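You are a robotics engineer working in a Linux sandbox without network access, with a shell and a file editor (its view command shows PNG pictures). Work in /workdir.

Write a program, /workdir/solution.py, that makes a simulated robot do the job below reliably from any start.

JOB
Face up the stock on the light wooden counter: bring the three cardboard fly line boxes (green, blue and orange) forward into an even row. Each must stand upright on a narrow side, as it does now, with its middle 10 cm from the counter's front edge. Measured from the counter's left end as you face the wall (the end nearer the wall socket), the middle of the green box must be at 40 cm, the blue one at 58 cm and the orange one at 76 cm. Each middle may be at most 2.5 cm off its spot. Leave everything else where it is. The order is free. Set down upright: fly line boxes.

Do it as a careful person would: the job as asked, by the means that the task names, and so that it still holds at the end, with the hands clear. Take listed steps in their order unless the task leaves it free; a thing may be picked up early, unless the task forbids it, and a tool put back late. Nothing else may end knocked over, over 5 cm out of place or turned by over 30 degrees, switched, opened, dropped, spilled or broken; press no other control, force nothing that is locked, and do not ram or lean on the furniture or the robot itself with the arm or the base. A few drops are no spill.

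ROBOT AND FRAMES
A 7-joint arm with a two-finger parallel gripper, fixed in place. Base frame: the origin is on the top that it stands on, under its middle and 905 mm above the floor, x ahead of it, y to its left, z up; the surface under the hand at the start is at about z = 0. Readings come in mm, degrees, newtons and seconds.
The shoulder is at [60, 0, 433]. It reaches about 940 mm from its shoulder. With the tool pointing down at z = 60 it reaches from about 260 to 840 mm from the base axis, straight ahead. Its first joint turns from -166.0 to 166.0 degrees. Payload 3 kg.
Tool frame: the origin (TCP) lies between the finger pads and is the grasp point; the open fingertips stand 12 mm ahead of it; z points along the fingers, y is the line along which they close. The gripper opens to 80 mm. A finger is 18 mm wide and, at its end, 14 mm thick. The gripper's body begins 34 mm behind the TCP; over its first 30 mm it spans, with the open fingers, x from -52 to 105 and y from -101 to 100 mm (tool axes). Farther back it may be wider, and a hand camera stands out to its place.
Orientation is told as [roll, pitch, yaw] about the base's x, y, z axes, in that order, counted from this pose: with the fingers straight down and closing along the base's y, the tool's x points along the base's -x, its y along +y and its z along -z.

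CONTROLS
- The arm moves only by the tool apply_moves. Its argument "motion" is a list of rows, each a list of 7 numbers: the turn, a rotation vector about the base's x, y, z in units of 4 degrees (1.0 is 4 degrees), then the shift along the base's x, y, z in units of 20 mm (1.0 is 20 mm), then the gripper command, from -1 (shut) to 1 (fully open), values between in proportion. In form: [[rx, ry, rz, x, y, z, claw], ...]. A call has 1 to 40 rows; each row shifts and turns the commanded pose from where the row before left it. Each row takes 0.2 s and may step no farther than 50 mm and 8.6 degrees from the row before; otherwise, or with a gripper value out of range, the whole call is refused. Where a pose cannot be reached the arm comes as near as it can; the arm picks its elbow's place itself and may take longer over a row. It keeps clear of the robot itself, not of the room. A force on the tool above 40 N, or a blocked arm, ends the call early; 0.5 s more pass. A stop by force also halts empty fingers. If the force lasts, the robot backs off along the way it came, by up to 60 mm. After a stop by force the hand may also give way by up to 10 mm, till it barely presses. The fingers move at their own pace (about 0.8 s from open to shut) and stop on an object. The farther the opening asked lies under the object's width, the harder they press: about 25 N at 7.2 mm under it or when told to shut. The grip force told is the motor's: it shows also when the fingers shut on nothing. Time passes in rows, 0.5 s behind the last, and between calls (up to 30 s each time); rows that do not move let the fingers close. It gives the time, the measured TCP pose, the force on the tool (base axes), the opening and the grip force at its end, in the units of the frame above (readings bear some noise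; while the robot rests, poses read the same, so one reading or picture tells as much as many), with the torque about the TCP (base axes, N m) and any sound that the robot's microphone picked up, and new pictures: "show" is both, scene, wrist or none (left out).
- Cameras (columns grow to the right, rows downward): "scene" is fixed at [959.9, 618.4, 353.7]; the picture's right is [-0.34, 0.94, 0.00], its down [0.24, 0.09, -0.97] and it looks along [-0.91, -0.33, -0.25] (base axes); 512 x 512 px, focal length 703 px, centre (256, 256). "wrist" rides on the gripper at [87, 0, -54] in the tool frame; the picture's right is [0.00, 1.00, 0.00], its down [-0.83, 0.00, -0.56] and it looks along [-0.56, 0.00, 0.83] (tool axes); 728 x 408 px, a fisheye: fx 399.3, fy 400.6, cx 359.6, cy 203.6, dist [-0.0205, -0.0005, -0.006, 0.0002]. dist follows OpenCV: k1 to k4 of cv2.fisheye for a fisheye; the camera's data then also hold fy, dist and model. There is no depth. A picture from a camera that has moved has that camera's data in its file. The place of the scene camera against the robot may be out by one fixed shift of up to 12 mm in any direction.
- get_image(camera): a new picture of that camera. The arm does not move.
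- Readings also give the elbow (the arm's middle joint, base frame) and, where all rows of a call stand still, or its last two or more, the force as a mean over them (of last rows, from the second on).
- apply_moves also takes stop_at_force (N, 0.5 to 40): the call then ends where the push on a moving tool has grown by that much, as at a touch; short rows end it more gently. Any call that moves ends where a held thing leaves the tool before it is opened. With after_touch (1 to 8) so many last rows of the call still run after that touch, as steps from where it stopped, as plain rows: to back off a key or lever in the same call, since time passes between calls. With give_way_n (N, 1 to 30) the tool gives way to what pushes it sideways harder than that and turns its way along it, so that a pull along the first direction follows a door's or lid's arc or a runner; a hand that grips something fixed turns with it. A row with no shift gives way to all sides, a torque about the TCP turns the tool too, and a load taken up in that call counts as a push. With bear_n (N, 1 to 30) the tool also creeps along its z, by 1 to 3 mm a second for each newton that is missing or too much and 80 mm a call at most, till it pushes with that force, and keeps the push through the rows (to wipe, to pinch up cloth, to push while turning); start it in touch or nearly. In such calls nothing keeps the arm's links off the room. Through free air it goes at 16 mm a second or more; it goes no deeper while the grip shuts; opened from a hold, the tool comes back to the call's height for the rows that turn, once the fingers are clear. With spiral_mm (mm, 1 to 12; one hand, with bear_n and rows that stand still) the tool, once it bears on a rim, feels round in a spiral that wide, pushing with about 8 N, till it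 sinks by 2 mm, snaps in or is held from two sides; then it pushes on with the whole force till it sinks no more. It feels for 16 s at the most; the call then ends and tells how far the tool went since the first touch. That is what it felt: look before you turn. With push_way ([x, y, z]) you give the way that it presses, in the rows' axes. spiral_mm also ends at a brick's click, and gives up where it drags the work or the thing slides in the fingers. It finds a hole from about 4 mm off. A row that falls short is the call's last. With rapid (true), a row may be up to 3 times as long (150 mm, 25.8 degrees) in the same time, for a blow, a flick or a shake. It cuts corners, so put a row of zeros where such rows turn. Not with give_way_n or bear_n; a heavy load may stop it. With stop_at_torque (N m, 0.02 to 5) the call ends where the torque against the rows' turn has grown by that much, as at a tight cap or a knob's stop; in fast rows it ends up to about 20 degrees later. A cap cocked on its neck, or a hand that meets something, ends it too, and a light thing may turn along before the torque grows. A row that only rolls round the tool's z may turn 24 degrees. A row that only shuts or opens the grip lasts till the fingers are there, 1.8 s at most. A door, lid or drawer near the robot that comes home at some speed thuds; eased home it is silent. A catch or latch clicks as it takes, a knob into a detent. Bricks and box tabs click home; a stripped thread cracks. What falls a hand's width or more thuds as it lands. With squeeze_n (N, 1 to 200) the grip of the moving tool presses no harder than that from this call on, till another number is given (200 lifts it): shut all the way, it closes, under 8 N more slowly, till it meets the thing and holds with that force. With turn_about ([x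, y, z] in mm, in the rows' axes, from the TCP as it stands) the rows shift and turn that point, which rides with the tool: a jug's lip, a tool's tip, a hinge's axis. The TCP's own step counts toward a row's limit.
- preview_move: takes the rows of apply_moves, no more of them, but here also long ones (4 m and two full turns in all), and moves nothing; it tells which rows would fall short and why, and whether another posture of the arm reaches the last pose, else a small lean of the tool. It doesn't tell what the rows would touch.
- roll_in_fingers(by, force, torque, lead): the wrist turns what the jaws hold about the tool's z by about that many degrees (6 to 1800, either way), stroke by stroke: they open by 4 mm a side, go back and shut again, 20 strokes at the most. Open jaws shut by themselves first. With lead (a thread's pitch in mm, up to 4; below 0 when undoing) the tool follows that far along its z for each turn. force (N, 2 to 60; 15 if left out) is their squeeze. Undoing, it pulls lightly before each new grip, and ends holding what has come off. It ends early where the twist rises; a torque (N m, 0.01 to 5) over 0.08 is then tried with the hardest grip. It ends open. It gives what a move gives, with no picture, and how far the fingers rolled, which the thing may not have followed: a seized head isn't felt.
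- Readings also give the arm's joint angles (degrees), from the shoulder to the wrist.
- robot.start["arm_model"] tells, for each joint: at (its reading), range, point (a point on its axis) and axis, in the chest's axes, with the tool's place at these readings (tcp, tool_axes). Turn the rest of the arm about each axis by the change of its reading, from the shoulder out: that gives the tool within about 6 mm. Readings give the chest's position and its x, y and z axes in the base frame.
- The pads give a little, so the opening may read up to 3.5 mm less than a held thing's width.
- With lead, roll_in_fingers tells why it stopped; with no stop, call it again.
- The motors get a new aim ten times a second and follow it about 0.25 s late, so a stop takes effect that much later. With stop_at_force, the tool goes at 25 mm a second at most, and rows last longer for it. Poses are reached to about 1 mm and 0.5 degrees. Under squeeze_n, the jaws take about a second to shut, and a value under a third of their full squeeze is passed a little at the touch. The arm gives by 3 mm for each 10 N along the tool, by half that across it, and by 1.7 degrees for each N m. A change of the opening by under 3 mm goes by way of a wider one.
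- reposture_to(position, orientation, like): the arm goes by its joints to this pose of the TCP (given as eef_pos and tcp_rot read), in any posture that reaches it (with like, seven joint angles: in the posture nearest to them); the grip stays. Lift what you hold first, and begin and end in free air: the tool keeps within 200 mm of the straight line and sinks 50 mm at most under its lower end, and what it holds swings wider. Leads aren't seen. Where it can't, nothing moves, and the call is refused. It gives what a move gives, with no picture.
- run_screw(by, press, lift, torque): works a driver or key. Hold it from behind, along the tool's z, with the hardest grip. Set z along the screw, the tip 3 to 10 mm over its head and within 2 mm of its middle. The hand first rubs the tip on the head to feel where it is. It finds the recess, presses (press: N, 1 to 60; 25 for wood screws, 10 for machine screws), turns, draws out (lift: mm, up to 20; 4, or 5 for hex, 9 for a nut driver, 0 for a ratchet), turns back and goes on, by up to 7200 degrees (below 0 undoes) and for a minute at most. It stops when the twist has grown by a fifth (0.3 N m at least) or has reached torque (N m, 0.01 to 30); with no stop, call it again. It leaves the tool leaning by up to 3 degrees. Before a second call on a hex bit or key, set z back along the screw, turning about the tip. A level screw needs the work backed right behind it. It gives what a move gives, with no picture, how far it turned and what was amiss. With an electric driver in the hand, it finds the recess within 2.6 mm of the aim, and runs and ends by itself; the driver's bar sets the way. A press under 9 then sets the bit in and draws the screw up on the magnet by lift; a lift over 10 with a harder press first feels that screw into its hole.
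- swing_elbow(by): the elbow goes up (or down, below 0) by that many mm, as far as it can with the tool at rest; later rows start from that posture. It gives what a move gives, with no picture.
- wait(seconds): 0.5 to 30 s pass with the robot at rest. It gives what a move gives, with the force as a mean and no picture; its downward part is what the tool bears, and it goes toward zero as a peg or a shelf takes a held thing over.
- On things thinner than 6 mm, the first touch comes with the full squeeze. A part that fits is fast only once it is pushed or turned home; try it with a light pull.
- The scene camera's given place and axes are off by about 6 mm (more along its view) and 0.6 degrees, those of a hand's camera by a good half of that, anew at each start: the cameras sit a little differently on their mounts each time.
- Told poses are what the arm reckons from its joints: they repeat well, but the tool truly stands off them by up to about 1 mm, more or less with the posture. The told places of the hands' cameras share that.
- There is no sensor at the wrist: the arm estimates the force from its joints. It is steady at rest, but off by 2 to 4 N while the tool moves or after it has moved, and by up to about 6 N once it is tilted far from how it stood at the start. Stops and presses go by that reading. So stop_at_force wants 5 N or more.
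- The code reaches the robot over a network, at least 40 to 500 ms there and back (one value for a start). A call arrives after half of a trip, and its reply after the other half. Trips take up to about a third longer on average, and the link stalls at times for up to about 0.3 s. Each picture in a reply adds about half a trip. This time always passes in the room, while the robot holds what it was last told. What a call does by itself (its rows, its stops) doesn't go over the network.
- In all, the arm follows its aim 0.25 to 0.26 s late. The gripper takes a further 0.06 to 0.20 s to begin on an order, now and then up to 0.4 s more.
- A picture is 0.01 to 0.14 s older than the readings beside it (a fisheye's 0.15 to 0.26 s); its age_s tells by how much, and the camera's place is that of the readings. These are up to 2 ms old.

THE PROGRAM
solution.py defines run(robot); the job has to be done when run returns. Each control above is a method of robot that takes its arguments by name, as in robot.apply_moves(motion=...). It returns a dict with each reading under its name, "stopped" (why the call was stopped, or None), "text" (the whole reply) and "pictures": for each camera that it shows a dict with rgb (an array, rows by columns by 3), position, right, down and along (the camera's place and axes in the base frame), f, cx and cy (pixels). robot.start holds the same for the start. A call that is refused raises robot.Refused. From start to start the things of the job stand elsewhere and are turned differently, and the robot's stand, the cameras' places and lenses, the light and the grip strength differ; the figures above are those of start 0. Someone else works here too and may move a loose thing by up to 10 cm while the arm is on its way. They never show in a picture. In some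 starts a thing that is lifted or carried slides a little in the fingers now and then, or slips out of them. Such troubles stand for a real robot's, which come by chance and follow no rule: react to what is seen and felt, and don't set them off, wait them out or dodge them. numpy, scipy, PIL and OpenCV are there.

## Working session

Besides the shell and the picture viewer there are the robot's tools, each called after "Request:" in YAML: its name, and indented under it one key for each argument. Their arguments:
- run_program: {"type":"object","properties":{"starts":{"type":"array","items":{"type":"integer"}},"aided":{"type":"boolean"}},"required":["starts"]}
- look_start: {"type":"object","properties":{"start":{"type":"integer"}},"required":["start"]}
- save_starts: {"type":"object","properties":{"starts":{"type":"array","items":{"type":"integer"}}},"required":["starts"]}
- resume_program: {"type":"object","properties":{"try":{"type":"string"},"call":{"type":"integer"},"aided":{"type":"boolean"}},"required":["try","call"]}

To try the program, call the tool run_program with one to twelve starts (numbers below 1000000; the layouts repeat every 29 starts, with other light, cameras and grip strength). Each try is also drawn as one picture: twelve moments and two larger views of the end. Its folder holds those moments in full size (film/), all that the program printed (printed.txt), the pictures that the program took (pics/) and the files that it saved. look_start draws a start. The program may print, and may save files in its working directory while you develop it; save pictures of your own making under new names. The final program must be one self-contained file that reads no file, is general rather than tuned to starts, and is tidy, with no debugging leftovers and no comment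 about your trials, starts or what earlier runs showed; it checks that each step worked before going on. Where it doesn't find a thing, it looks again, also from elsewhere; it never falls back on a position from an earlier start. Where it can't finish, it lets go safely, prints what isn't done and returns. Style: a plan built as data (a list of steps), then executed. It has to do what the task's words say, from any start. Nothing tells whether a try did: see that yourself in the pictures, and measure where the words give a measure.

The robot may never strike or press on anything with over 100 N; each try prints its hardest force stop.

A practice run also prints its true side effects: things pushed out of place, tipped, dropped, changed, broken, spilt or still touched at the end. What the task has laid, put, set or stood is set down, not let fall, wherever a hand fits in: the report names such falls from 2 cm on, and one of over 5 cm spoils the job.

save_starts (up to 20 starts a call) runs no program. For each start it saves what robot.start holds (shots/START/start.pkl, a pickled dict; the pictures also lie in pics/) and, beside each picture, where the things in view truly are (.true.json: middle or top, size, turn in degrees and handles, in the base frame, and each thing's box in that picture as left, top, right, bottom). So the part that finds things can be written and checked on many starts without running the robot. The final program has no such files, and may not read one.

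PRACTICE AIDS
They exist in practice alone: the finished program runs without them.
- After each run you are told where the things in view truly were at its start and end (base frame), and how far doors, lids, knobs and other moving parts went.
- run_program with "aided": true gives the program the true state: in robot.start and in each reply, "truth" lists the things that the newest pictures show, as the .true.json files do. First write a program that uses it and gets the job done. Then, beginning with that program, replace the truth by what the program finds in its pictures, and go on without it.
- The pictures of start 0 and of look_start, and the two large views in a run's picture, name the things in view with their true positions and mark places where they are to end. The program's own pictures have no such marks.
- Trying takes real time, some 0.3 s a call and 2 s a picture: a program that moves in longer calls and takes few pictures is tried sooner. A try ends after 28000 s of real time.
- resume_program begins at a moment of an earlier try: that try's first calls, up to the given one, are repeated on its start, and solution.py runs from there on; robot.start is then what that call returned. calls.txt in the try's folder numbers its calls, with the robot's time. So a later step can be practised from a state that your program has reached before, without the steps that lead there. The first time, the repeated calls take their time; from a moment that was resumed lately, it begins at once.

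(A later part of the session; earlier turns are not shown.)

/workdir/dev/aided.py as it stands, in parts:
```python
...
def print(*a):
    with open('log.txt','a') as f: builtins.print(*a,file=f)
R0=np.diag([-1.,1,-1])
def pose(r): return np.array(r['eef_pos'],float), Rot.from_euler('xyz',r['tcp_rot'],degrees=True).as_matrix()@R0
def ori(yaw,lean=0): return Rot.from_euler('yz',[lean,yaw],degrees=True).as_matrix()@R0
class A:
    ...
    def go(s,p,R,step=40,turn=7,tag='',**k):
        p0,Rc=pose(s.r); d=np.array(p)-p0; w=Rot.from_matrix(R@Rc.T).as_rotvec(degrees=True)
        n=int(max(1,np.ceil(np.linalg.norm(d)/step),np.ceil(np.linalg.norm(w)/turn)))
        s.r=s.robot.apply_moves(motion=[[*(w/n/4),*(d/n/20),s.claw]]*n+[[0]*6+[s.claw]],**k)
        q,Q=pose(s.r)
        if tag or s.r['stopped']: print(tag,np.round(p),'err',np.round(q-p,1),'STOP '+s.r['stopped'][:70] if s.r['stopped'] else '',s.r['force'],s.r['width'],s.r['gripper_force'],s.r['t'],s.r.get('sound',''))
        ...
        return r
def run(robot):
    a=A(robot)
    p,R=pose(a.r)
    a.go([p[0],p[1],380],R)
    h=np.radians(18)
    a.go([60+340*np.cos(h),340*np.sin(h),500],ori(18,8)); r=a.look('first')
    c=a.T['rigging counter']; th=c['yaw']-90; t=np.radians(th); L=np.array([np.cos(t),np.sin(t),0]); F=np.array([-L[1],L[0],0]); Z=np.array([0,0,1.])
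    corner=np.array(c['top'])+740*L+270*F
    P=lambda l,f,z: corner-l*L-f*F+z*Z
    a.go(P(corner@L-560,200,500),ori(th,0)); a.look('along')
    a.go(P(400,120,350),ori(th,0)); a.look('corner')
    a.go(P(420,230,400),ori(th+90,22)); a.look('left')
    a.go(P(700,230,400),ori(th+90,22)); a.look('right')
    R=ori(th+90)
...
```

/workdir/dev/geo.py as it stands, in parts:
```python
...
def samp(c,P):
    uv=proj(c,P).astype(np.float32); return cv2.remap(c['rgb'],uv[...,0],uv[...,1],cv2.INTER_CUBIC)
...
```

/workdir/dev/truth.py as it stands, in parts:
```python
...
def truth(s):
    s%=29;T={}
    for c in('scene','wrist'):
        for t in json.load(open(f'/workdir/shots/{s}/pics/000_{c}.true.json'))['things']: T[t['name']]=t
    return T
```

```bash
cd /workdir; tail -n 12 runs/006_start14/log.txt | cut -c1-200; tail -n 9 runs/006_start14/calls.txt | cut -c1-250; echo; for s in 3 1 2 5 7 9 10 15 19 22 26; do echo == $s $(grep "grip 0" runs/006_start$s/log.txt | cut -d' ' -f3,4 | tr '\n' ';'); grep -B1 "^lower" runs/006_start$s/log.txt | grep moved | grep -v -e "-4[01].\]" | cut -c25-; grep -E "^(lift|fwd|side|down|up| \[).*STOP" runs/006_start$s/log.txt; done; grep -h moved runs/00[56]*/log.txt | grep -v "fly line"; sed -n 3,9p runs/006_start1/log.txt | cut -c1-150
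```

```text
grip 62 61.8 0.2 17.6
down [358. -97. 103.] err [-0.5 -0.8 -0.1]  [-0.6, -1.9, -0.2] 61.8 0.1 21.6 
grip 0 34.5 11.8 24.3
lift [358. -97. 118.] err [-0.1  0.5  0.4]  [-1.0, -1.4, -0.3] 34.5 11.7 25.7 
fwd [358.  10. 118.] err [-0.1 -0.4 -1.2]  [-1.1, -1.2, -1.2] 34.5 11.8 27.9 
side [330.  10. 118.] err [0.  0.5 0.8]  [0.7, 0.2, -1.9] 34.5 10.6 29.1 
   moved WF 5 fly line box [358.0, -97.0, 63.0] [330.0, 11.0, 79.0] 90.0 1 rel [  0.   0. -40.]
lower [330.  10.  99.] err [ 0.7 -0.5  3.3] STOP stopped in row 8: the force on the tool changed by as much as was aske [-0.5, -0.8, 5.3] 34.5 11.4 31.3 
grip 60 60.3 0.1 32.5
up [330.  10. 205.] err [-0.4 -0.3  0.2]  [0.3, -2.4, -0.5] 60.3 0.0 35.9 
   moved WF 5 fly line box [330.0, 11.0, 79.0] [331.0, 10.0, 63.0] 90.0 0 rel [   1.    0. -142.]
grip 62 62.4 0.2 39.0
24 31.3 s apply_moves
25 32.5 s apply_moves
26 35.9 s apply_moves
27 35.9 s get_image
28 37.6 s apply_moves
29 37.6 s get_image
30 39.0 s apply_moves
31 40.0 s apply_moves
32 40.1 s get_image

== 3 34.3 12.1;34.3 11.8;34.3 11.9;
ox [334.0, 192.0, 63.0] [268.0, 269.0, 63.0] 135.0 0 rel [  6.  -6. -55.]
== 1 34.4 13.3;34.4 13.0;34.4 13.6;
ox [353.0, 276.0, 63.0] [236.0, 302.0, 63.0] 135.0 0 rel [  9.  -9. -55.]
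ox [479.0, 540.0, 63.0] [482.0, 566.0, 63.0] 135.0 0 rel [  1.   0. -55.]
== 2 34.2 14.2;34.4 13.1;34.4 13.1;
ox [541.0, 419.0, 63.0] [424.0, 439.0, 77.0] 135.0 0 rel [  0.   0. -42.]
== 5 34.3 11.9;34.3 11.8;34.3 13.5;
ox [604.0, 546.0, 63.0] [516.0, 601.0, 76.0] 135.0 0 rel [ -0.   0. -42.]
== 7 34.3 13.0;34.3 13.0;34.3 13.0;
== 9 34.4 12.0;34.4 11.8;34.4 11.6;
== 10 34.4 11.6;34.4 12.0;34.4 11.8;
ox [478.0, 297.0, 63.0] [398.0, 393.0, 63.0] 135.0 0 rel [ 10. -10. -56.]
== 15 34.3 13.1;34.3 13.5;34.3 12.4;
ox [605.0, 583.0, 63.0] [481.0, 566.0, 67.0] 135.0 1 rel [ -1.   0. -51.]
== 19 34.5 12.9;34.5 12.4;34.5 12.2;
== 22 34.3 12.1;34.3 11.8;34.3 12.1;
== 26 34.2 12.5;34.4 12.3;34.4 12.5;
ox [464.0, -32.0, 63.0] [431.0, 60.0, 76.0] 90.0 0 rel [  0.   1. -42.]
ox [713.0, -111.0, 63.0] [611.0, 60.0, 78.0] 90.0 0 rel [  1.  -0. -55.]
ox [783.0, -31.0, 63.0] [789.0, 60.0, 76.0] 90.0 0 rel [ -0.   0. -42.]
grip 0 34.4 13.3 31.8
lift [353. 276. 118.] err [ 0.  -0.1 -0.1]  [-0.4, 1.0, -1.3] 34.4 13.1 34.0 
fwd [272. 357. 118.] err [-0.2  0.3 -0.3]  [-0.7, -0.3, -0.7] 34.4 13.4 36.7 
side [227. 311. 118.] err [ 0.3 -0.3 -0.1]  [-0.3, 0.8, 0.2] 34.4 13.8 38.9 
   moved WF 5 fly line box [353.0, 276.0, 63.0] [236.0, 302.0, 63.0] 135.0 0 rel [  9.  -9. -55.]
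lower [227. 311.  99.] err [ 0.5 -0.3 18.8] STOP stopped in row 2: the force on the tool changed by as much as was aske [-0.3, -0.6, 3.5] 34.4 14.1 41
grip 60 60.3 0.0 42.5
```

View /workdir/runs/006_start14/film.png

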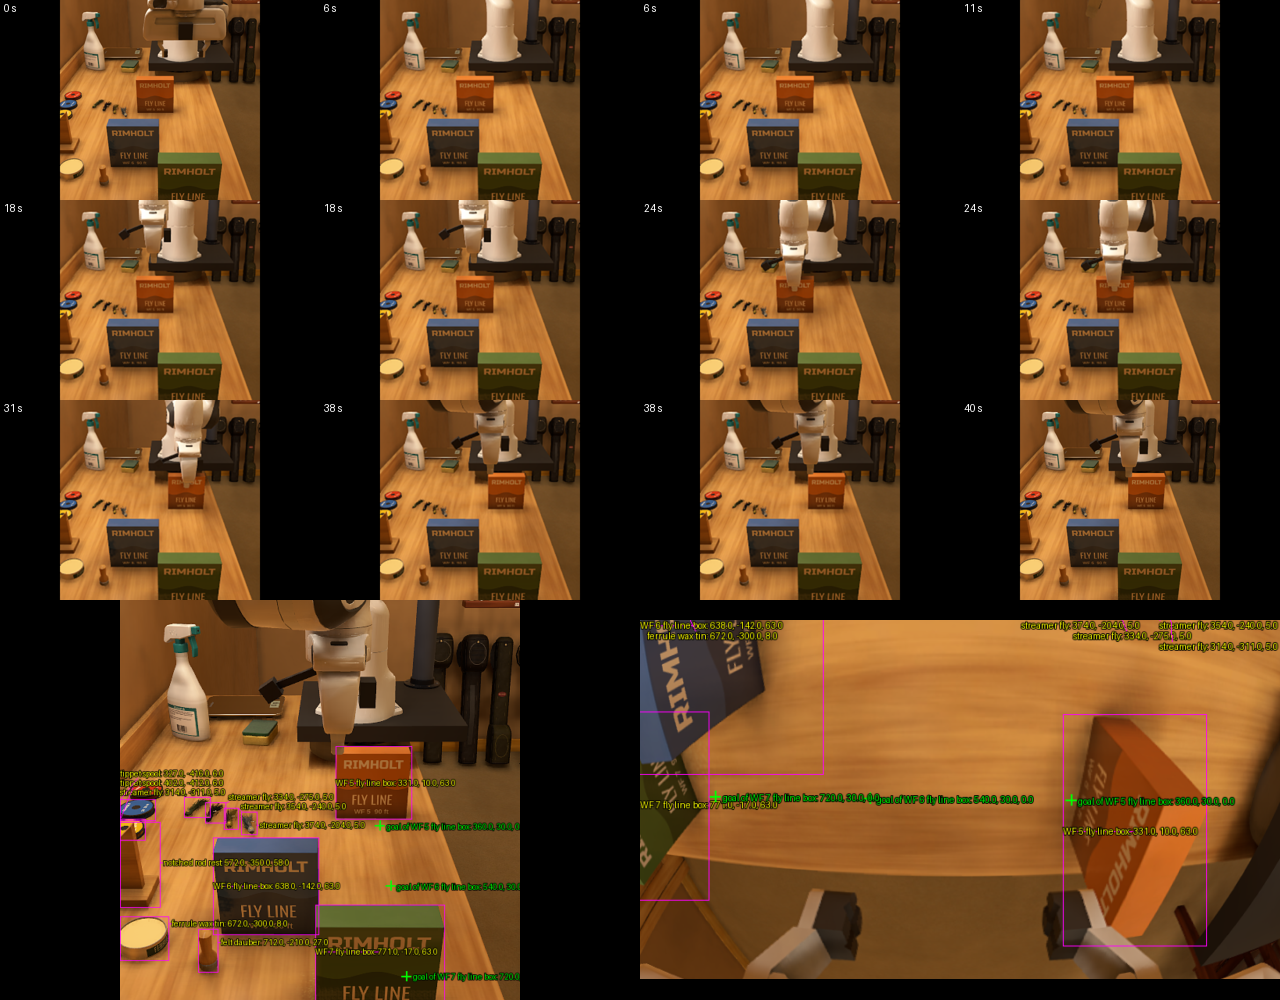

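```bash
cd /workdir; cat > dev/edges.py <<'E'
import pickle,numpy as np,cv2,sys,glob
sys.path.insert(0,'dev'); from geo import *
for f in sorted(glob.glob('runs/00[56]*/shots.pkl')):
    S=pickle.load(open(f,'rb')); c=S[0]['truth']['rigging counter']; t=np.radians(c['yaw']-90); L=np.array([np.cos(t),np.sin(t),0]); F=np.array([-L[1],L[0],0])
    corner=np.array(c['top'])+740*L+270*F; o=[]
    for s in S[1:4]:
        d,w=np.meshgrid(np.arange(-20,70,.5),np.arange(20,130,2.))
        im=samp(s['pic'],corner+d[...,None]*L-w[...,None]*F).astype(float).mean((0,2)); g=np.gradient(im); a=d[0,g.argmin()]
        im=samp(s['pic'],corner+d[...,None]*F-w[...,None]*L).astype(float).mean((0,2)); g=np.gradient(im); b=d[0,g.argmin()]
        o.append((float(a),float(b)))
    print(f[5:16],o)
E
python3 dev/edges.py
python3 - <<'E'
s=open('dev/aided.py').read()
s=s[:s.index('def run')].replace("with open('log.txt','a') as f: builtins.print(*a,file=f)","builtins.print(*a)")+'''
def run(robot):
    a=A(robot); a.claw=.5; print(a.r['joint angles'])
    a.go([330,10,205],ori(90),step=20); print(a.r['text']); print(list(a.r))
    a.go([638,-142,205],ori(90)); print(a.r['text'])
'''
open('solution.py','w').write(s)
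E
```

```text
005_start0/ [(13.5, 13.0), (13.0, 15.0), (20.5, 7.0)]
005_start3/ [(14.5, 16.5), (18.0, 17.5), (22.0, 14.0)]
005_start4/ [(30.5, 28.0), (32.0, 25.0), (14.5, 18.5)]
005_start6/ [(26.0, 11.0), (25.5, 14.0), (30.5, 19.0)]
006_start1/ [(25.0, 25.5), (26.0, 24.5), (21.5, 19.5)]
006_start10 [(20.0, 19.0), (20.5, 19.5), (21.0, 13.0)]
006_start15 [(30.5, 22.5), (30.5, 22.0), (28.5, 22.0)]
006_start19 [(26.5, 16.0), (30.5, 17.5), (37.0, 20.0)]
006_start2/ [(32.5, 17.5), (30.0, 17.5), (30.5, 25.0)]
006_start22 [(43.0, 25.0), (41.5, 25.5), (42.0, 25.5)]
006_start26 [(30.0, 21.0), (31.0, 21.5), (29.0, 21.0)]
006_start3/ [(15.0, 16.5), (17.0, 18.0), (23.0, 13.5)]
006_start5/ [(31.0, 19.5), (32.0, 19.0), (30.5, 21.0)]
006_start7/ [(38.0, 20.0), (36.0, 21.0), (33.5, 19.0)]
006_start9/ [(26.0, 15.5), (24.0, 17.0), (38.0, 19.5)]
```

Request:
resume_program:
  try: "runs/006_start14"
  call: 25

```text
start 14: the program ran to its end; ended at 37 s after 2 calls; force stops 0; side effects: none; picture: runs/007_start14/film.png
truly, at the start (base frame, mm): WF 5 fly line box middle [358.0, -97.0, 63.0], turned 90.0 degrees; rigging counter top [350.0, -160.0, 0.0], turned 90.0 degrees; WF 6 fly line box middle [638.0, -142.0, 63.0], turned 90.0 degrees; WF 7 fly line box middle [771.0, -17.0, 63.0], turned 90.0 degrees; streamer fly middle [374.0, -204.0, 5.0], turned -164.0 degrees; felt dauber middle [712.0, -210.0, 27.0], turned 90.0 degrees; streamer fly middle [354.0, -240.0, 5.0], turned -176.0 degrees; ferrule wax tin middle [672.0, -300.0, 8.0], turned -180.0 degrees; notched rod rest middle [572.0, -350.0, 58.0], turned 90.0 degrees; streamer fly middle [334.0, -275.0, 5.0], turned 172.0 degrees; streamer fly middle [314.0, -311.0, 5.0], turned 160.0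 degrees
truly, at the end (base frame, mm): WF 5 fly line box middle [331.0, 10.0, 63.0], turned 90.0 degrees; rigging counter top [350.0, -160.0, 0.0], turned 90.0 degrees; WF 6 fly line box middle [638.0, -142.0, 63.0], turned 90.0 degrees; WF 7 fly line box middle [771.0, -17.0, 63.0], turned 90.0 degrees; streamer fly middle [374.0, -204.0, 5.0], turned -164.0 degrees; streamer fly middle [354.0, -240.0, 5.0], turned -176.0 degrees; streamer fly middle [334.0, -275.0, 5.0], turned 172.0 degrees; streamer fly middle [314.0, -311.0, 5.0], turned 160.0 degrees; felt dauber middle [712.0, -210.0, 27.0], turned 90.0 degrees; notched rod rest middle [572.0, -350.0, 58.0], turned 90.0 degrees; ferrule wax tin middle [672.0, -300.0, 8.0], turned -180.0 degrees; tippet spool middle [402.0, -412.0, 6.0], turned -166.0 degrees; tippet spool middle [327.0, -416.0, 6.0], turned 177.0 degrees
[6.7, 20.1, -7.1, 172.4, -10.3, -12.8, -79.7]
t: 35.9
eef_pos: [329.3, 9.8, 205.1]
tcp_rot: [-0.1, 0.2, 89.8]
force: [0.3, -2.4, -0.5]
wrist_torque: [0.41, 0.09, 0.09]
width: 60.3
gripper_force: 0.0
joint angles: [67.3, 23.5, -77.8, 153.9, -130.0, -30.4, 35.2]
elbow: [189.1, 100.0, 716.0]
joints allow a turn about the tool's z of: [90.0, -280.0]
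chest position: [-0.0, 0.0, 432.9]
chest axes: [[1.0, 0.0, 0.0], [0.0, 1.0, 0.0], [0.0, 0.0, 1.0]]
['stopped', 'text', 't', 'eef_pos', 'tcp_rot', 'force', 'wrist_torque', 'width', 'gripper_force', 'joint angles', 'elbow', "joints allow a turn about the tool's z of", 'chest position', 'chest axes', 'pictures']
t: 37.4
eef_pos: [448.9, -49.9, 203.8]
tcp_rot: [-0.7, -0.1, 90.2]
force: [-1.1, -0.5, -0.3]
wrist_torque: [0.22, -0.08, 0.07]
width: 60.3
gripper_force: 0.0
joint angles: [9.2, 24.5, -20.9, 124.6, -163.7, -32.8, 66.1]
elbow: [262.9, 2.9, 688.8]
out of reach, approached as far as the arm can: row 4 (row 4: joint 5, 6 at its end (1 is at the shoulder); short by 21.0 mm and 1.0 degrees)
joints allow a turn about the tool's z of: [50.0, -270.0]
chest position: [-0.0, 0.0, 432.9]
chest axes: [[1.0, -0.0001, 0.0], [0.0001, 1.0, 0.0], [0.0, 0.0, 1.0]]
```

```bash
cd /workdir; cat > dev/col.py <<'E'
import pickle,numpy as np,cv2,sys,glob
sys.path.insert(0,'dev'); from geo import *; from truth import truth
np.set_printoptions(precision=2,suppress=True,linewidth=200)
def feat(x):
    x=np.log(x.astype(float)+8); return np.stack([x[...,1]-x[...,0],x[...,2]-x[...,0],x[...,0]],-1).reshape(-1,3)
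acc={}
for f in sorted(glob.glob('runs/00[56]*/shots.pkl')):
    S=pickle.load(open(f,'rb')); c=S[0]['truth']['rigging counter']; t=np.radians(c['yaw']-90); L=np.array([np.cos(t),np.sin(t),0]); F=np.array([-L[1],L[0],0]); Z=np.array([0,0,1.])
    corner=np.array(c['top'])+770*L+290*F
    T0=truth(int(f.split('start')[1].split('/')[0]))
    for s in S:
        if s['tag'].startswith('close'):
            n=f"WF {s['tag'][-1]} fly line box"
            if T0[n]['centre']!=s['truth'][n]['centre']: print(f,n,T0[n]['centre'],s['truth'][n])
    for s in S[3:5]:
        p=s['pic']; a,b=np.meshgrid(np.linspace(-1,1,20),np.linspace(-1,1,20)); a=a[...,None]; b=b[...,None]
        W=feat(samp(p,corner-(550+a*300)*L-(230+b*170)*F)); ref=np.median(W,0)
        acc.setdefault('ref',[]).append(ref[None])
        acc.setdefault('wood',[]).append(feat(samp(p,corner-(750+a*130)*L-(70+b*30)*F))-ref) if s['tag']=='right' else acc.setdefault('wood',[]).append(feat(samp(p,corner-(150+a*100)*L-(200+b*100)*F))-ref)
        acc.setdefault('floor',[]).append(feat(samp(p,np.array([*s['pos'][:2],0])+a*60*L+(300+b*15)*F))-ref)
        for n in '567':
            C=np.array(s['truth'][f'WF {n} fly line box']['centre']); d=(p['position']-C)@L
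            if abs(d)>330: continue
            acc.setdefault('top'+n,[]).append(feat(samp(p,C+62*Z+a*5*L+b*45*F))-ref)
            if abs(d)>180:
                acc.setdefault('faceup'+n,[]).append(np.median(feat(samp(p,C+17.5*np.sign(d)*L+(25+a*20)*Z+b*45*F))-ref,0)[None])
                acc.setdefault('facelo'+n,[]).append(np.median(feat(samp(p,C+17.5*np.sign(d)*L+(-25+a*20)*Z+b*45*F))-ref,0)[None])
            else:
                acc.setdefault('shadow',[]).append(np.median(feat(samp(p,C+(36+a*4)*np.sign(d)*L-62*Z+b*45*F))-ref,0)[None])
for k in sorted(acc):
    A=np.vstack(acc[k]); print(k,len(A),*np.percentile(A,[1,10,50,90,99],axis=0).T)
E
python3 dev/col.py
```

```text
facelo5 10 [-0.32 -0.29 -0.25 -0.16  0.41] [-0.75 -0.73 -0.61 -0.34  1.23] [-0.82 -0.74 -0.67 -0.6  -0.58]
facelo6 7 [-0.    0.    0.09  0.11  0.11] [0.07 0.07 0.52 0.56 0.58] [-0.98 -0.97 -0.92 -0.85 -0.83]
facelo7 9 [0.15 0.16 0.16 0.27 0.43] [-0.12 -0.11 -0.02  0.29  1.16] [-1.02 -1.01 -0.99 -0.89 -0.82]
faceup5 10 [-0.4  -0.39 -0.36 -0.32 -0.07] [-1.12 -1.11 -1.02 -0.75  0.18] [-1.1  -0.58 -0.38 -0.31 -0.27]
faceup6 7 [0.08 0.08 0.19 0.21 0.21] [0.33 0.33 0.84 0.86 0.87] [-0.95 -0.94 -0.9  -0.83 -0.82]
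faceup7 9 [0.25 0.26 0.27 0.34 0.36] [-0.05 -0.04  0.04  0.15  0.17] [-0.93 -0.91 -0.86 -0.83 -0.8 ]
floor 12000 [-0.04  0.    0.04  0.07  0.5 ] [-0.08 -0.04  0.02  0.1   0.53] [-0.62 -0.54 -0.42 -0.27 -0.23]
ref 30 [-0.49 -0.48 -0.43 -0.4  -0.38] [-1.29 -1.26 -1.15 -1.1  -1.07] [4.99 5.05 5.21 5.45 5.56]
shadow 53 [-0.07 -0.04 -0.01  0.02  0.04] [-0.13 -0.03  0.02  0.08  0.11] [-0.54 -0.34 -0.21 -0.09 -0.03]
top5 10000 [-0.23 -0.2  -0.18 -0.12 -0.05] [-0.5  -0.4  -0.33 -0.26 -0.16] [0.   0.07 0.14 0.19 0.22]
top6 12000 [0.46 0.51 0.54 0.58 0.61] [1.39 1.44 1.49 1.54 1.57] [-1.02 -0.92 -0.83 -0.77 -0.73]
top7 9600 [0.45 0.49 0.52 0.54 0.55] [0.44 0.47 0.51 0.55 0.58] [-0.71 -0.66 -0.61 -0.57 -0.53]
wood 12000 [-0.09 -0.05 -0.02  0.02  0.07] [-0.21 -0.14 -0.06  0.03  0.11] [-0.11 -0.05  0.03  0.11  0.16]
```

```bash
cd /workdir; cat > dev/p1.py <<'E'
"""Bring three fly line boxes forward into an even row on the counter.

The hand camera surveys the counter. Its edges, the boxes and the camera's own seat on its
mount are fitted to the pictures together. From that a plan is built as a list of steps and
executed. Every step checks its result; after a setback the hand lets go, looks again and
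plans anew. Units are mm, degrees and newtons.
"""
from collections import namedtuple
from itertools import combinations, permutations, product

import cv2
import numpy as np
from scipy.optimize import least_squares
from scipy.spatial.transform import Rotation

# The job: distances of each box's middle from the counter's left end and front edge.
SPOTS = {"green": (400.0, 100.0), "blue": (580.0, 100.0), "orange": (760.0, 100.0)}
TOLERANCE = 25.0
GOOD_ENOUGH = 10.0
LENGTH, THICKNESS, HEIGHT = 125.0, 35.0, 125.0

# Weights on log(R, G, B) relative to the wood, and the range over which they mean "this colour".
TINTS = {
    "green": ((-0.55, 1.0, -0.45), 0.06, 0.14),
    "blue": ((0.3, -1.3, 1.0), 0.2, 0.55),
    "orange": ((1.3, -1.0, -0.3), 0.08, 0.3),
}

UP = np.array([0.0, 0.0, 1.0])
TOOL_DOWN = np.diag([-1.0, 1.0, -1.0])


class Setback(Exception):
    """A step did not work out."""


# ---------------------------------------------------------------- geometry

def direction(angle):
    return np.array([np.cos(np.radians(angle)), np.sin(np.radians(angle)), 0.0])


def turned(yaw, pitch=0.0):
    return Rotation.from_euler("yz", [pitch, yaw], degrees=True).as_matrix()


def ramp(value, low, high):
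    return np.clip((value - low) / (high - low), 0.0, 1.0)


def edge_pieces(start, end, normal_a, normal_b, length):
    """An edge cut into pieces, each as (middle, span, normals of the two faces that meet there)."""
    start, span = np.array(start, float), np.subtract(end, start)
    count = max(2, round(np.linalg.norm(span) / length))
    return [(start + span * (i + 0.5) / count, span / count, normal_a, normal_b) for i in range(count)]


class Body:
    """A rigid thing with straight edges. Its pose is (x, y, yaw, z, pitch)."""

    colour = None

    def __init__(self, place, yaw, pieces):
        self.pose = np.array([place[0], place[1], yaw, place[2], 0.0])
        self.pieces = np.array(pieces, float)

    @property
    def place(self):
        return self.pose[[0, 1, 3]]

    @property
    def yaw(self):
        return self.pose[2]

    @property
    def axes(self):
        return turned(self.pose[2], self.pose[4])

    def to_base(self, points):
        return np.asarray(points) @ self.axes.T + self.place

    def to_own(self, points):
        return (np.asarray(points) - self.place) @ self.axes


class Counter(Body):
    """Own frame: x is the distance from the left end, y the distance from the front edge."""

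    def __init__(self, corner, yaw):
        front = edge_pieces((10, 0, 0), (850, 0, 0), UP, (0, -1, 0), 30)
        left = edge_pieces((0, 10, 0), (0, 370, 0), UP, (-1, 0, 0), 20)
        super().__init__(corner, yaw, front + left)


class Box(Body):
    """Own frame: x runs along the box and y across it; the origin is its middle."""

    HALF = np.array([LENGTH, THICKNESS, HEIGHT]) / 2

    def __init__(self, colour, place, yaw):
        pieces = []
        for (a, b), sign_a, sign_b in product(combinations(np.eye(3)[::-1], 2), (1, -1), (1, -1)):
            middle, half = (sign_a * a + sign_b * b) * self.HALF, (1 - a - b) * (self.HALF - 2)
            pieces += edge_pieces(middle - half, middle + half, sign_a * a, sign_b * b, 12)
        super().__init__((place[0], place[1], HEIGHT / 2), yaw, pieces)
        self.colour = colour

    def hides(self, eye, points):
        """Which of the points lie behind this box, seen from the eye."""
        origin = self.to_own(eye)
        rays = self.to_own(points) - origin + 1e-9
        crossings = np.array([(sign * (self.HALF + 3) - origin) / rays for sign in (1, -1)])
        enter, leave = crossings.min(0).max(-1), crossings.max(0).min(-1)
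        return (enter < leave) & (enter < 1) & (leave > 0)


# ---------------------------------------------------------------- seeing

class View:
    """One picture of the hand camera. All views share the mount's correction (shift, turn)."""

    def __init__(self, picture, mount, tool_place, tool_axes, opening):
        self.picture, self.mount = picture, mount
        self.told_axes = np.array([picture["right"], picture["down"], picture["along"]], float).T
        self.rgb = cv2.GaussianBlur(np.asarray(picture["rgb"], np.float32), (0, 0), 0.8) + 8
        self.clear = np.ones(self.rgb.shape[:2], np.float32)
        sections = [(15, -4, 17), (-8, -4, 18), (-22, 0, 30), (-36, 0, 32)]
        for side, pair in product((1, -1), zip(sections, sections[1:])):
            finger = np.array([(x, side * (opening / 2 + y), z) for z, *ys in pair for y in ys for x in (-13, 13)])
            outline = self.project(finger @ tool_axes.T + tool_place).astype(np.int32)
            cv2.fillConvexPoly(self.clear, cv2.convexHull(outline), 0)

    @property
    def eye(self):
        return self.picture["position"] + self.told_axes @ self.mount[:3]

    def project(self, points):
        lens = self.picture
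        rays = (points - self.eye) @ self.told_axes @ Rotation.from_rotvec(self.mount[3:], degrees=True).as_matrix()
        radius = np.hypot(rays[..., 0], rays[..., 1]) + 1e-9
        angle = np.minimum(np.arctan2(radius, rays[..., 2]), 1.5)
        bent = angle * np.polyval([*lens["dist"][::-1], 1.0], angle ** 2)
        return rays[..., :2] * (bent / radius)[..., None] * (lens["f"], lens["fy"]) + (lens["cx"], lens["cy"])

    def sample(self, pixels):
        """Colours at the pixels, and whether each lies in the picture and beside the fingers."""
        grid = (pixels - 0.5).astype(np.float32).reshape(-1, *pixels.shape[-2:])
        rgb = cv2.remap(self.rgb, grid, None, cv2.INTER_LINEAR, borderMode=cv2.BORDER_REPLICATE)
        seen = cv2.remap(self.clear, grid, None, cv2.INTER_LINEAR) > 0.99
        return rgb.reshape(*pixels.shape[:-1], 3), seen.reshape(pixels.shape[:-1])

    def at(self, points):
        return self.sample(self.project(points))


def grid_of(xs, ys, z=0.0):
    x, y = np.meshgrid(xs, ys)
    return np.stack([x, y, np.full(x.shape, z)], -1)


def tint(rgb, colour):
    return np.log(rgb) @ TINTS[colour][0]


def likeness(rgb, colour, wood):
    """From 0 to 1: how much a colour looks like that box."""
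    return ramp(tint(rgb / wood, colour), *TINTS[colour][1:])


def best_drop(view, outward, offsets, stretch):
    """The line on the counter's level, square to `outward`, beyond which it gets darker all along.

    Returns the share of the line that shows this, and the line's distance from the origin.
    """
    rgb, seen = view.at(grid_of(offsets, stretch) @ turned(outward).T)
    light = np.log(rgb.sum(-1))
    seen = seen[:, :-4] & seen[:, 4:]
    drop = np.clip((light[:, :-4] - light[:, 4:]) / 0.2, -1, 1) * seen
    share = drop.sum(0) / np.maximum(seen.sum(0), 0.5 * len(stretch))
    share = np.convolve(share, np.ones(3) / 3, "same")
    return share.max(), offsets[share.argmax() + 2]


def find_front_edge(view, heading):
    """The heading toward the counter's left end and the front edge's distance, or None."""
    offsets, stretch = np.arange(0.0, 500.0, 4.0), -np.arange(250.0, 1000.0, 10.0)
    share, offset, angle = max((*best_drop(view, angle + 90, offsets, stretch), angle)
                               for angle in np.arange(heading - 75, heading + 75, 0.5))
    return (angle, offset) if share > 0.6 else None


def find_left_end(view, heading, front):
    """The counter, placed by where it ends along the heading, or None."""
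    share, end = best_drop(view, heading, np.arange(700.0, 1600.0, 4.0), front - np.arange(15.0, 370.0, 5.0))
    if share < 0.6:
        return None
    return Counter(end * direction(heading) + front * direction(heading + 90), heading + 180)


def wood_colour(views, counter):
    points = counter.to_base(grid_of(np.arange(50.0, 850.0, 10.0), np.arange(30.0, 400.0, 10.0)))
    rgb = np.vstack([rgb[seen] for rgb, seen in (view.at(points) for view in views)])
    return np.median(rgb / rgb[:, :1], axis=0)


def find_box(views, counter, wood, colour):
    """The rough pose of the upright box that is best filled with the colour in all views."""
    cell = 4.0
    xs, ys = np.arange(60.0, 1000.0, cell), np.arange(-80.0, 500.0, cell)
    fill = 0.0
    for z, weight in ((8.0, 0.2), (45.0, 0.15), (85.0, 0.2), (HEIGHT - 2, 0.45)):
        samples = [view.at(counter.to_base(grid_of(xs, ys, z))) for view in views]
        total = sum(likeness(rgb, colour, wood) * seen for rgb, seen in samples)
        fill = fill + weight * (total + 0.03) / (sum(seen for _, seen in samples) + 0.1)
    patch = grid_of(np.arange(-20, 21) * cell, np.arange(-20, 21) * cell)
    guesses = []
    for yaw in range(0, 180, 5):
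        beyond = (np.abs(patch @ turned(yaw)) - Box.HALF)[..., :2].max(-1)
        inside, rim = beyond < 0, (beyond > 2) & (beyond < 14)
        score = cv2.filter2D(fill, -1, inside / inside.sum() - 0.5 * rim / rim.sum(), borderType=cv2.BORDER_CONSTANT)
        row, column = np.unravel_index(score.argmax(), score.shape)
        guesses.append((score.max(), xs[column], ys[row], yaw))
    _, x, y, yaw = max(guesses)
    return Box(colour, counter.to_base((x, y, 0)), counter.yaw + yaw)


Match = namedtuple("Match", "view body points pixels normals sought")


def match_edges(view, body, boxes, reach):
    """Seek each visible piece of the body's edges in the picture, up to `reach` pixels away."""
    middle = body.to_base(body.pieces[:, 0])
    span, normal_a, normal_b = (body.pieces[:, i] @ body.axes.T for i in (1, 2, 3))
    sight = view.eye - middle
    shows_a, shows_b = (sight * normal_a).sum(1) > 0, (sight * normal_b).sum(1) > 0
    outline = shows_a != shows_b
    usable = outline | (shows_a & (normal_a[:, 2] > 0.7))
    for box in boxes:
        if box.colour != body.colour:
            usable &= ~box.hides(view.eye, middle)

    along = view.project(middle[:, None] + span[:, None] * np.linspace(-0.4, 0.4, 5)[:, None])
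    pixels, normals = along[:, 2], (along[:, 4] - along[:, 0])[:, ::-1] * (1, -1)
    usable &= np.linalg.norm(normals, axis=1) > 2
    outward = view.project(middle + np.where(shows_a[:, None], normal_b, normal_a)) - pixels
    normals *= (np.sign((normals * outward).sum(1)) / (np.linalg.norm(normals, axis=1) + 1e-9))[:, None]
    offsets = np.arange(-reach - 3, reach + 4)
    rgb, seen = view.sample(along[:, :, None] + normals[:, None, None] * offsets[:, None])
    profile, seen = np.median(rgb, axis=1), seen.all(1)
    inner, outer, seen = profile[:, :-6], profile[:, 6:], seen[:, :-6] & seen[:, 6:]
    usable &= seen[:, reach]

    # A top is lighter than what lies beyond its edge; at a box's outline its colour ends.
    step = ramp(np.log(inner.sum(-1) / outer.sum(-1)), 0.04, 0.3)
    if body.colour:
        tint_step = tint(inner / outer, body.colour) / TINTS[body.colour][2]
        step = np.where(outline[:, None], ramp(tint_step, 0.15, 1.0), step)
    slope = np.linalg.norm(profile[:, 3:-1] - profile[:, 1:-3], axis=-1)
    before, here, after = slope[:, :-2], slope[:, 1:-1], slope[:, 2:]
    score = step * np.sqrt(here) * seen * (here > before) * (here >= after) * np.exp(-(offsets[3:-3] / reach) ** 2)
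    rows = np.flatnonzero(usable & (score.max(1) > 0.1))
    peak = (rows, score[rows].argmax(1))
    shift = peak[1] - reach + 0.5 * (before[peak] - after[peak]) / (before[peak] + after[peak] - 2 * here[peak])
    found = pixels[rows] + normals[rows] * shift[:, None]
    return Match(view, body, body.pieces[rows, 0], found, normals[rows], usable.sum())


def misfit(match):
    """Pixels between the model's edges and the edges that were found."""
    return ((match.view.project(match.body.to_base(match.points)) - match.pixels) * match.normals).sum(1)


def fit(views, bodies, boxes, reaches, held=False, calibrate=False):
    """Move the bodies, and with `calibrate` the camera's mount, until their edges match the views."""
    spread = [30.0, 30.0, 15.0] + [20.0, 5.0] * held
    unknowns = [(body.pose[:len(spread)], spread) for body in bodies]
    if calibrate:
        unknowns.append((views[0].mount, [3.0] * 3 + [0.6] * 3))
    first = np.concatenate([values for values, _ in unknowns])
    spreads = np.concatenate([spread for _, spread in unknowns])

    def residuals(change, matches, scale):
        moved = first + change * spreads
        for values, _ in unknowns:
            values[:], moved = moved[:len(values)], moved[len(values):]
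        errors = np.concatenate([misfit(match) for match in matches]) / scale
        return np.concatenate([np.sign(errors) * np.sqrt(np.log1p(errors ** 2)), 0.5 * change])

    change = np.zeros(len(first))
    for reach in reaches:
        evidence = ([match_edges(view, body, boxes, reach) for view in views for body in bodies], reach / 4)
        change = least_squares(residuals, change, args=evidence, max_nfev=20).x
        residuals(change, *evidence)


def support(views, body, boxes):
    """The share of the body's visible edges that the views show where they should be."""
    matches = [match_edges(view, body, boxes, 6) for view in views]
    return sum((np.abs(misfit(m)) < 2.5).sum() for m in matches) / max(sum(m.sought for m in matches), 10)


def filled(views, box, boxes, wood):
    """How much of what the views show of the box has its colour."""
    points = box.to_base([grid_of(np.linspace(-55, 55, 12), (-10.0, 0.0, 10.0), z) for z in (-50.0, 0.0, 30.0, 60.0)])
    total = count = 0
    for view in views:
        rgb, seen = view.at(points)
        for other in boxes:
            if other.colour != box.colour:
                seen &= ~other.hides(view.eye, points)
        total, count = total + likeness(rgb, box.colour, wood)[seen].sum(), count + seen.sum()
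    return total / max(count, 30)
E
cat > dev/t1.py <<'E'
import sys,glob,pickle,time; sys.path.insert(0,'dev')
from p1 import *
np.set_printoptions(precision=1,suppress=True,linewidth=220)
N={'orange':'5','blue':'6','green':'7'}; CN={v:k for k,v in N.items()}
E={}
def err(b,s,key):
    t=s['truth'][f'WF {N[b.colour]} fly line box']; e=(b.place-np.array(t['centre'])+[0,0,.3])@turned(t['yaw']); e=np.array([*e,(b.yaw-t['yaw']+90)%180-90]); return e
for f in sorted(glob.glob('runs/00[56]*/shots.pkl')):
    S=pickle.load(open(f,'rb')); mount=np.zeros(6); t0=time.time()
    mk=lambda s: View(s['pic'],mount,np.array(s['pos']),Rotation.from_euler('xyz',s['rot'],degrees=True).as_matrix()@TOOL_DOWN,s['width'])
    c=S[0]['truth']['rigging counter']; corner=np.array(c['top'])+770*direction(c['yaw']-90)+290*direction(c['yaw']); TC=Counter(corner,c['yaw']+90)
    V=[mk(s) for s in S[:5]]
    fe=find_front_edge(V[0],18); C=find_left_end(V[1],*fe); g=[580,100,0]
    E.setdefault('counter0',[]).append(TC.to_own(C.to_base(g))-g)
    wood=wood_colour(V,C); B={k:find_box(V[3:],C,wood,k) for k in SPOTS}; bl=list(B.values())
    for b in bl: E.setdefault('coarse'+b.colour,[]).append(err(b,S[4],0))
    fit(V,[C]+bl,bl,(24,16,10,6,4),calibrate=True)
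    e=TC.to_own(C.to_base(g))-g
    E.setdefault('counter',[]).append([*e[:2],(C.yaw-TC.yaw+90)%180-90,10*support(V,C,bl)])
    for b in bl: E.setdefault('fit'+b.colour,[]).append([*err(b,S[4],0),10*support(V[3:],b,bl),10*filled(V[3:],b,bl,wood)])
    print(f[5:16],mount,e,round(time.time()-t0,1))
    for i,s in enumerate(S[5:-1],5):
        k=CN[s['tag'][-1]]; b=B[k]; tag=s['tag'][:-1]; v=mk(s)
        if tag=='carried': b.pose[[0,1,3]]+=np.subtract(s['pos'],S[i-1]['pos'])
        if tag=='placed': b.pose[3:]=62.5,0
        fit([v],[b],bl,(60,30,16,8,4) if tag=='carried' else (24,12,6,4),held=tag in('held','carried'))
        E.setdefault(tag+k,[]).append([*err(b,s,0),10*support([v],b,bl),10*filled([v],b,bl,wood)])
for k in sorted(E): A=np.array(E[k]); print(k.ljust(14),'min',A.min(0),'mean',A.mean(0),'max',A.max(0))
E
python3 dev/t1.py
```

```text
005_start0/ [-0.7  1.6 -5.4 -0.4  0.  -0.5] [4.  2.2 0. ] 1.2
005_start3/ [-2.4  1.6 -5.2 -0.3  0.   0.6] [0.4 1.3 0. ] 1.2
005_start4/ [-0.7 -4.1 -3.6 -0.  -0.7  0.1] [2.  1.5 0. ] 1.1
005_start6/ [ 0.7  0.  -4.7  0.1  0.5 -0.2] [ 3.9 -0.   0. ] 1.9
006_start1/ [-1.8  1.2 -0.9  0.1 -0.3  0.2] [ 1.8 -0.2  0. ] 1.1
006_start10 [-2.   3.8 -4.3 -0.1 -0.3  0.4] [-0.9  1.8  0. ] 1.1
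006_start15 [ 1.2 -1.6  1.7 -0.  -0.2  0.1] [ 1.5 -0.3  0. ] 1.1
006_start19 [ 2.2 -1.1  6.1 -0.1  0.  -0.2] [ 3.  -0.2  0. ] 1.1
006_start2/ [ 3.8 -0.6 -2.8  0.3 -0.2  0.4] [ 0.8 -0.1  0. ] 1.1
006_start22 [-3.7 -0.9 12.4  0.3  0.1 -0.3] [-0.1  2.2  0. ] 1.8
006_start26 [-4.   3.7  2.5  0.5  0.1 -0.1] [3.9 1.  0. ] 1.1
006_start3/ [-2.5  1.7 -5.6 -0.3  0.   0.6] [-0.8  0.8  0. ] 1.1
006_start5/ [ 4.  -2.   0.2 -0.1 -0.3  0.2] [-0.7  1.4  0. ] 1.1
006_start7/ [-1.7  1.1  4.   0.4 -0.  -0.4] [0.5 3.9 0. ] 1.1
006_start9/ [ 1.3  2.   4.7 -0.1  0.2 -0. ] [ 1.6 -0.6  0. ] 1.1
carriedblue    min [-0.4 -1.8 -9.9 -1.4  7.2 10. ] mean [ 1.2  0.  -1.8 -0.   9.2 10. ] max [ 2.7  2.1  0.4  1.1 10.  10. ]
carriedgreen   min [ -1.7  -8.8  -4.5 -10.6   6.9  10. ] mean [ 1.2 -0.2 -0.1 -0.6  9.3 10. ] max [ 4.4  1.9 14.2  0.8 10.  10. ]
carriedorange  min [  -0.6 -754.8   -5.4  -89.3    0.     0. ] mean [ 41.4 -88.9   2.4  -5.7   7.4   8.5] max [302.4   2.3  19.7   4.9  10.   10. ]
closeblue      min [-1.2 -1.6 -0.2 -0.2  8.8 10. ] mean [ 0.7  0.4 -0.2  0.   9.9 10. ] max [ 2.7  2.2 -0.2  0.2 10.  10. ]
closegreen     min [-1.3 -1.7 -0.2 -0.2  9.  10. ] mean [ 0.7 -0.1 -0.2  0.   9.9 10. ] max [ 2.   2.  -0.2  0.3 10.  10. ]
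closeorange    min [  -1.4 -754.2   -0.2  -89.3    0.     0. ] mean [ 40.1 -89.   -0.2  -5.7   8.7   8.5] max [302.8   2.   -0.2   4.7  10.   10. ]
coarseblue     min [-3.5 -2.1 -0.2 -5.5] mean [-0.5  1.8 -0.2 -0.4] max [ 6.   6.  -0.2  0.5]
coarsegreen    min [-8.1 -5.8 -0.2 -1. ] mean [-0.7 -0.2 -0.2  0.6] max [ 5.6  6.  -0.2  4.5]
coarseorange   min [  -7.6 -725.7   -0.2   -0.5] mean [ 39.5 -86.7  -0.2  12.9] max [304.5   4.3  -0.2  89.5]
counter        min [-0.9 -0.6 -0.1  9.9] mean [ 1.4  1.   0.  10. ] max [ 4.   3.9  0.2 10. ]
counter0       min [-14.1  -9.4   0. ] mean [ 1.6 -2.   0. ] max [14.6 10.2  0. ]
fitblue        min [-2.4 -2.  -0.2 -0.3  6.7  6.4] mean [-0.1  0.2 -0.2 -0.   7.8  7.6] max [ 1.7  2.7 -0.2  0.3  9.   9.1]
fitgreen       min [-1.8 -2.3 -0.2 -0.4  7.7  8.1] mean [ 0.1 -0.6 -0.2 -0.   8.8  8.9] max [ 1.3  1.7 -0.2  0.4 10.   9.4]
fitorange      min [  -2.9 -754.2   -0.2  -89.3    3.2    7.6] mean [ 39.5 -90.2  -0.2  -5.8   8.9   8.1] max [296.5   2.7  -0.2   3.6  10.    8.6]
heldblue       min [-0.4 -2.2 -3.3 -0.8  8.8 10. ] mean [ 1.4  0.1 -1.6 -0.1  9.6 10. ] max [ 3.   2.3 -0.5  0.7 10.  10. ]
heldgreen      min [-0.9 -1.6 -4.3 -1.2  8.9 10. ] mean [ 1.4  0.4 -1.6  0.2  9.6 10. ] max [ 4.1  1.6  0.1  1.2 10.  10. ]
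heldorange     min [  -0.9 -754.9   -5.   -89.3    0.     0. ] mean [ 41.3 -88.5  -1.4  -5.6   8.4   8.3] max [313.4   2.3  -0.2   5.9  10.   10. ]
hoverblue      min [-1.3 -1.7 -0.2 -0.2  9.8 10. ] mean [ 0.8  0.2 -0.2  0.  10.  10. ] max [ 2.3  2.1 -0.2  0.2 10.  10. ]
hovergreen     min [-1.4 -1.6 -0.2 -0.2  9.3 10. ] mean [ 0.8 -0.2 -0.2  0.   9.8 10. ] max [ 2.3  2.  -0.2  0.2 10.  10. ]
hoverorange    min [  -0.7 -754.2   -0.2  -89.3    0.     0. ] mean [ 40.1 -89.   -0.2  -5.7   9.    8.4] max [303.    2.2  -0.2   4.8  10.    9.7]
placedblue     min [-1.8 -2.2 -0.2 -0.4  8.7 10. ] mean [ 0.7  0.1 -0.2 -0.   9.9 10. ] max [ 2.2  2.3 -0.2  0.5 10.  10. ]
placedgreen    min [-1.1 -1.6 -0.2 -0.3  6.  10. ] mean [ 1.   0.1 -0.2  0.1  9.7 10. ] max [ 3.6  2.2 -0.2  0.7 10.  10. ]
placedorange   min [  -1.3 -754.8   -0.2  -89.3    0.     0. ] mean [ 40.  -89.   -0.2  -5.8   8.3   8.7] max [302.4   2.4  -0.2   4.9  10.    9.8]
```

```bash
cd /workdir; python3 - <<'E'
s=open('dev/p1.py').read()
a=s.index('def find_box('); b=s.index('Match = ')
s=s[:a]+'''def guess_boxes(views, counter, wood, colour, count=3):
    """Rough poses of the upright boxes that are best filled with the colour in all views."""
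    cell = 4.0
    xs, ys, yaws = np.arange(60.0, 1000.0, cell), np.arange(-80.0, 480.0, cell), np.arange(0, 180, 5)
    fill = 0.0
    for z, weight in ((8.0, 0.25), (45.0, 0.2), (85.0, 0.2), (HEIGHT - 2, 0.35)):
        samples = [view.at(counter.to_base(grid_of(xs, ys, z))) for view in views]
        total = sum(likeness(rgb, colour, wood) * seen for rgb, seen in samples)
        fill = fill + weight * (total + 0.1) / (sum(seen for _, seen in samples) + 0.5)
    patch = grid_of(np.arange(-20, 21) * cell, np.arange(-20, 21) * cell)
    scores = np.empty((len(yaws), *fill.shape))
    for layer, yaw in zip(scores, yaws):
        beyond = (np.abs(patch @ turned(yaw)) - Box.HALF)[..., :2].max(-1)
        inside, rim = beyond < 0, (beyond > 2) & (beyond < 14)
        layer[:] = cv2.filter2D(fill, -1, inside / inside.sum() - 0.7 * rim / rim.sum())
    guesses = []
    for _ in range(count):
        turn, row, column = np.unravel_index(scores.argmax(), scores.shape)
        guesses.append(Box(colour, counter.to_base((xs[column], ys[row], 0)), counter.yaw + yaws[turn]))
        scores[:, max(row - 10, 0):row + 11, max(column - 10, 0):column + 11] = -1
    return guesses


def jaw_pixel(views):
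    """The pixel midway between the fingertips, found from their mirror symmetry."""
    view = views[0]
    ys, zs = np.meshgrid(np.arange(-80.0, 80.1, 0.25), np.arange(-20.0, 20.0))
    pixels = view.project(np.stack([np.zeros_like(ys), ys, zs], -1) @ view.tool_axes.T + view.tool_place)
    colours = np.array([each.sample(pixels)[0] for each in views])
    grey = np.median(np.log(colours[..., 2] / colours[..., 0]), axis=0)
    slope = np.gradient(cv2.GaussianBlur(grey, (0, 0), 2.0, sigmaY=0.5), axis=1)
    shift = max(range(-80, 81), key=lambda k: -(slope * np.roll(slope[:, ::-1], k, axis=1)).sum())
    return view.project(view.tool_place + view.tool_axes[:, 1] * shift * 0.25 / 2)


'''+s[b:]
s=s.replace("""        self.picture, self.mount = picture, mount
""","""        self.picture, self.mount, self.tool_place, self.tool_axes = picture, mount, tool_place, tool_axes
""")
s=s.replace("""[3.0] * 3 + [0.6] * 3))
""","""[3.0] * 3 + [0.4] * 3))
        jaw = jaw_pixel(views)
""")
s=s.replace("""        return np.concatenate([np.sign(errors) * np.sqrt(np.log1p(errors ** 2)), 0.5 * change])""",
"""        off_centre = JW * (views[0].project(views[0].tool_place) - jaw)[:1] if calibrate else []
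        return np.concatenate([np.sign(errors) * np.sqrt(np.log1p(errors ** 2)), 0.5 * change, off_centre])""")
s=s.replace("UP = np","JW = 2\nUP = np")
open('dev/p1.py','w').write(s)
s=open('dev/t1.py').read()
s=s.replace("from p1 import *","from p1 import *\nimport p1; p1.JW=float(sys.argv[1])")
s=s.replace("wood=wood_colour(V,C); B={k:find_box(V[3:],C,wood,k) for k in SPOTS}; bl=list(B.values())",'''wood=wood_colour(V,C); fit(V,[C],[],(24,12,6),calibrate=True); B={}
    for k in SPOTS:
        G=guess_boxes(V,C,wood,k); q=[]
        for b in G:
            fit(V,[b],B.values(),(16,10,6)); q.append((support(V,b,B.values()),filled(V,b,B.values(),wood)))
        i=np.prod(q,1).argmax(); B[k]=G[i]
        if i: print('second',f,k,q)
        for j in range(3):
            if np.linalg.norm(G[j].place-G[i].place)>10: E.setdefault('false'+k,[]).append(10*np.array([*q[j],min(q[j])]))
    bl=list(B.values())''')
s=s.replace("    print(f[5:16],mount,e,round(time.time()-t0,1))\n","")
s=s.replace("        E.setdefault(tag+k,[])","        if tag=='held': E.setdefault('lat'+k,[]).append(np.array([1,1])*((b.place-v.tool_place)@v.tool_axes[:,1])); E['lat'+k][-1][1]=abs(E['lat'+k][-1][1])\n        E.setdefault(tag+k,[])")
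open('dev/t1.py','w').write(s)
E
python3 dev/t1.py 0 | grep -E "^(lat|second)"; python3 dev/t1.py 2 | grep -v -E "^(close|placed|hover|coarse|fit|held)(blue|green)"
```

```text
latblue        min [-1.4  0.2] mean [0.2 0.8] max [1.7 1.7]
latgreen       min [-0.9  0.3] mean [0.6 1. ] max [1.9 1.9]
latorange      min [-645.6    0.1] mean [-42.6  43.9] max [  2.1 645.6]
carriedblue    min [-0.5 -3.1 -9.9 -1.   7.2 10. ] mean [ 1.5 -0.9 -2.  -0.   9.2 10. ] max [ 3.1  1.   0.4  1.1 10.  10. ]
carriedgreen   min [ -2.   -9.2  -4.3 -10.9   6.9  10. ] mean [ 1.4 -1.2  0.  -0.7  9.4 10. ] max [ 4.8  0.7 14.8  1.  10.  10. ]
carriedorange  min [  -0.8 -615.8  -20.5  -10.7    0.     0. ] mean [ 24.3 -42.4   1.8   4.6   7.7   9.2] max [334.    1.3  28.7  82.   10.   10. ]
closeorange    min [  -1.5 -616.9   -0.2   -0.3    4.     0. ] mean [ 23.2 -41.9  -0.2   5.4   9.4   9.1] max [334.4   1.2  -0.2  82.2  10.   10. ]
coarseorange   min [  -2.3 -633.4   -0.2   -0.4] mean [ 22.1 -42.8  -0.2   5.6] max [328.1   2.1  -0.2  82.9]
counter        min [-0.8 -0.8 -0.2 10. ] mean [ 1.6  0.9 -0.  10. ] max [ 4.1  4.   0.3 10. ]
counter0       min [-14.1  -9.4   0. ] mean [ 1.6 -2.   0. ] max [14.6 10.2  0. ]
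falseblue      min [1.2 3.8 1.2] mean [2.4 5.3 2.4] max [3.8 7.7 3.8]
falsegreen     min [1.7 5.  1.7] mean [3.  6.1 3. ] max [5. 8. 5.]
falseorange    min [2.3 3.9 2.3] mean [3.8 5.8 3.8] max [5.5 7.8 5.5]
fitorange      min [  -3.  -629.4   -0.2   -0.6    4.4    6.9] mean [ 22.1 -42.1  -0.2   5.5   9.3   8.1] max [325.3   2.2  -0.2  83.3  10.    9.6]
heldorange     min [  -1.  -610.8   -4.8   -0.8    1.     0. ] mean [ 24.3 -41.3  -1.4   5.4   9.    8.9] max [345.6   1.8   0.   83.   10.   10. ]
hoverorange    min [  -0.8 -619.9   -0.2   -0.2    6.2    5.7] mean [ 23.3 -42.   -0.2   5.4   9.7   8.9] max [336.8   1.3  -0.2  81.5  10.    9.7]
latblue        min [-2.4  0. ] mean [-0.7  0.9] max [0.6 2.4]
latgreen       min [-2.8  0.2] mean [-0.5  1. ] max [1.8 2.8]
latorange      min [-615.    0.] mean [-41.5  42. ] max [  1.5 615. ]
placedorange   min [  -1.4 -615.8   -0.2   -1.5    0.     5.2] mean [ 23.  -41.8  -0.2   5.3   9.    9.3] max [334.    1.5  -0.2  82.   10.    9.8]
```

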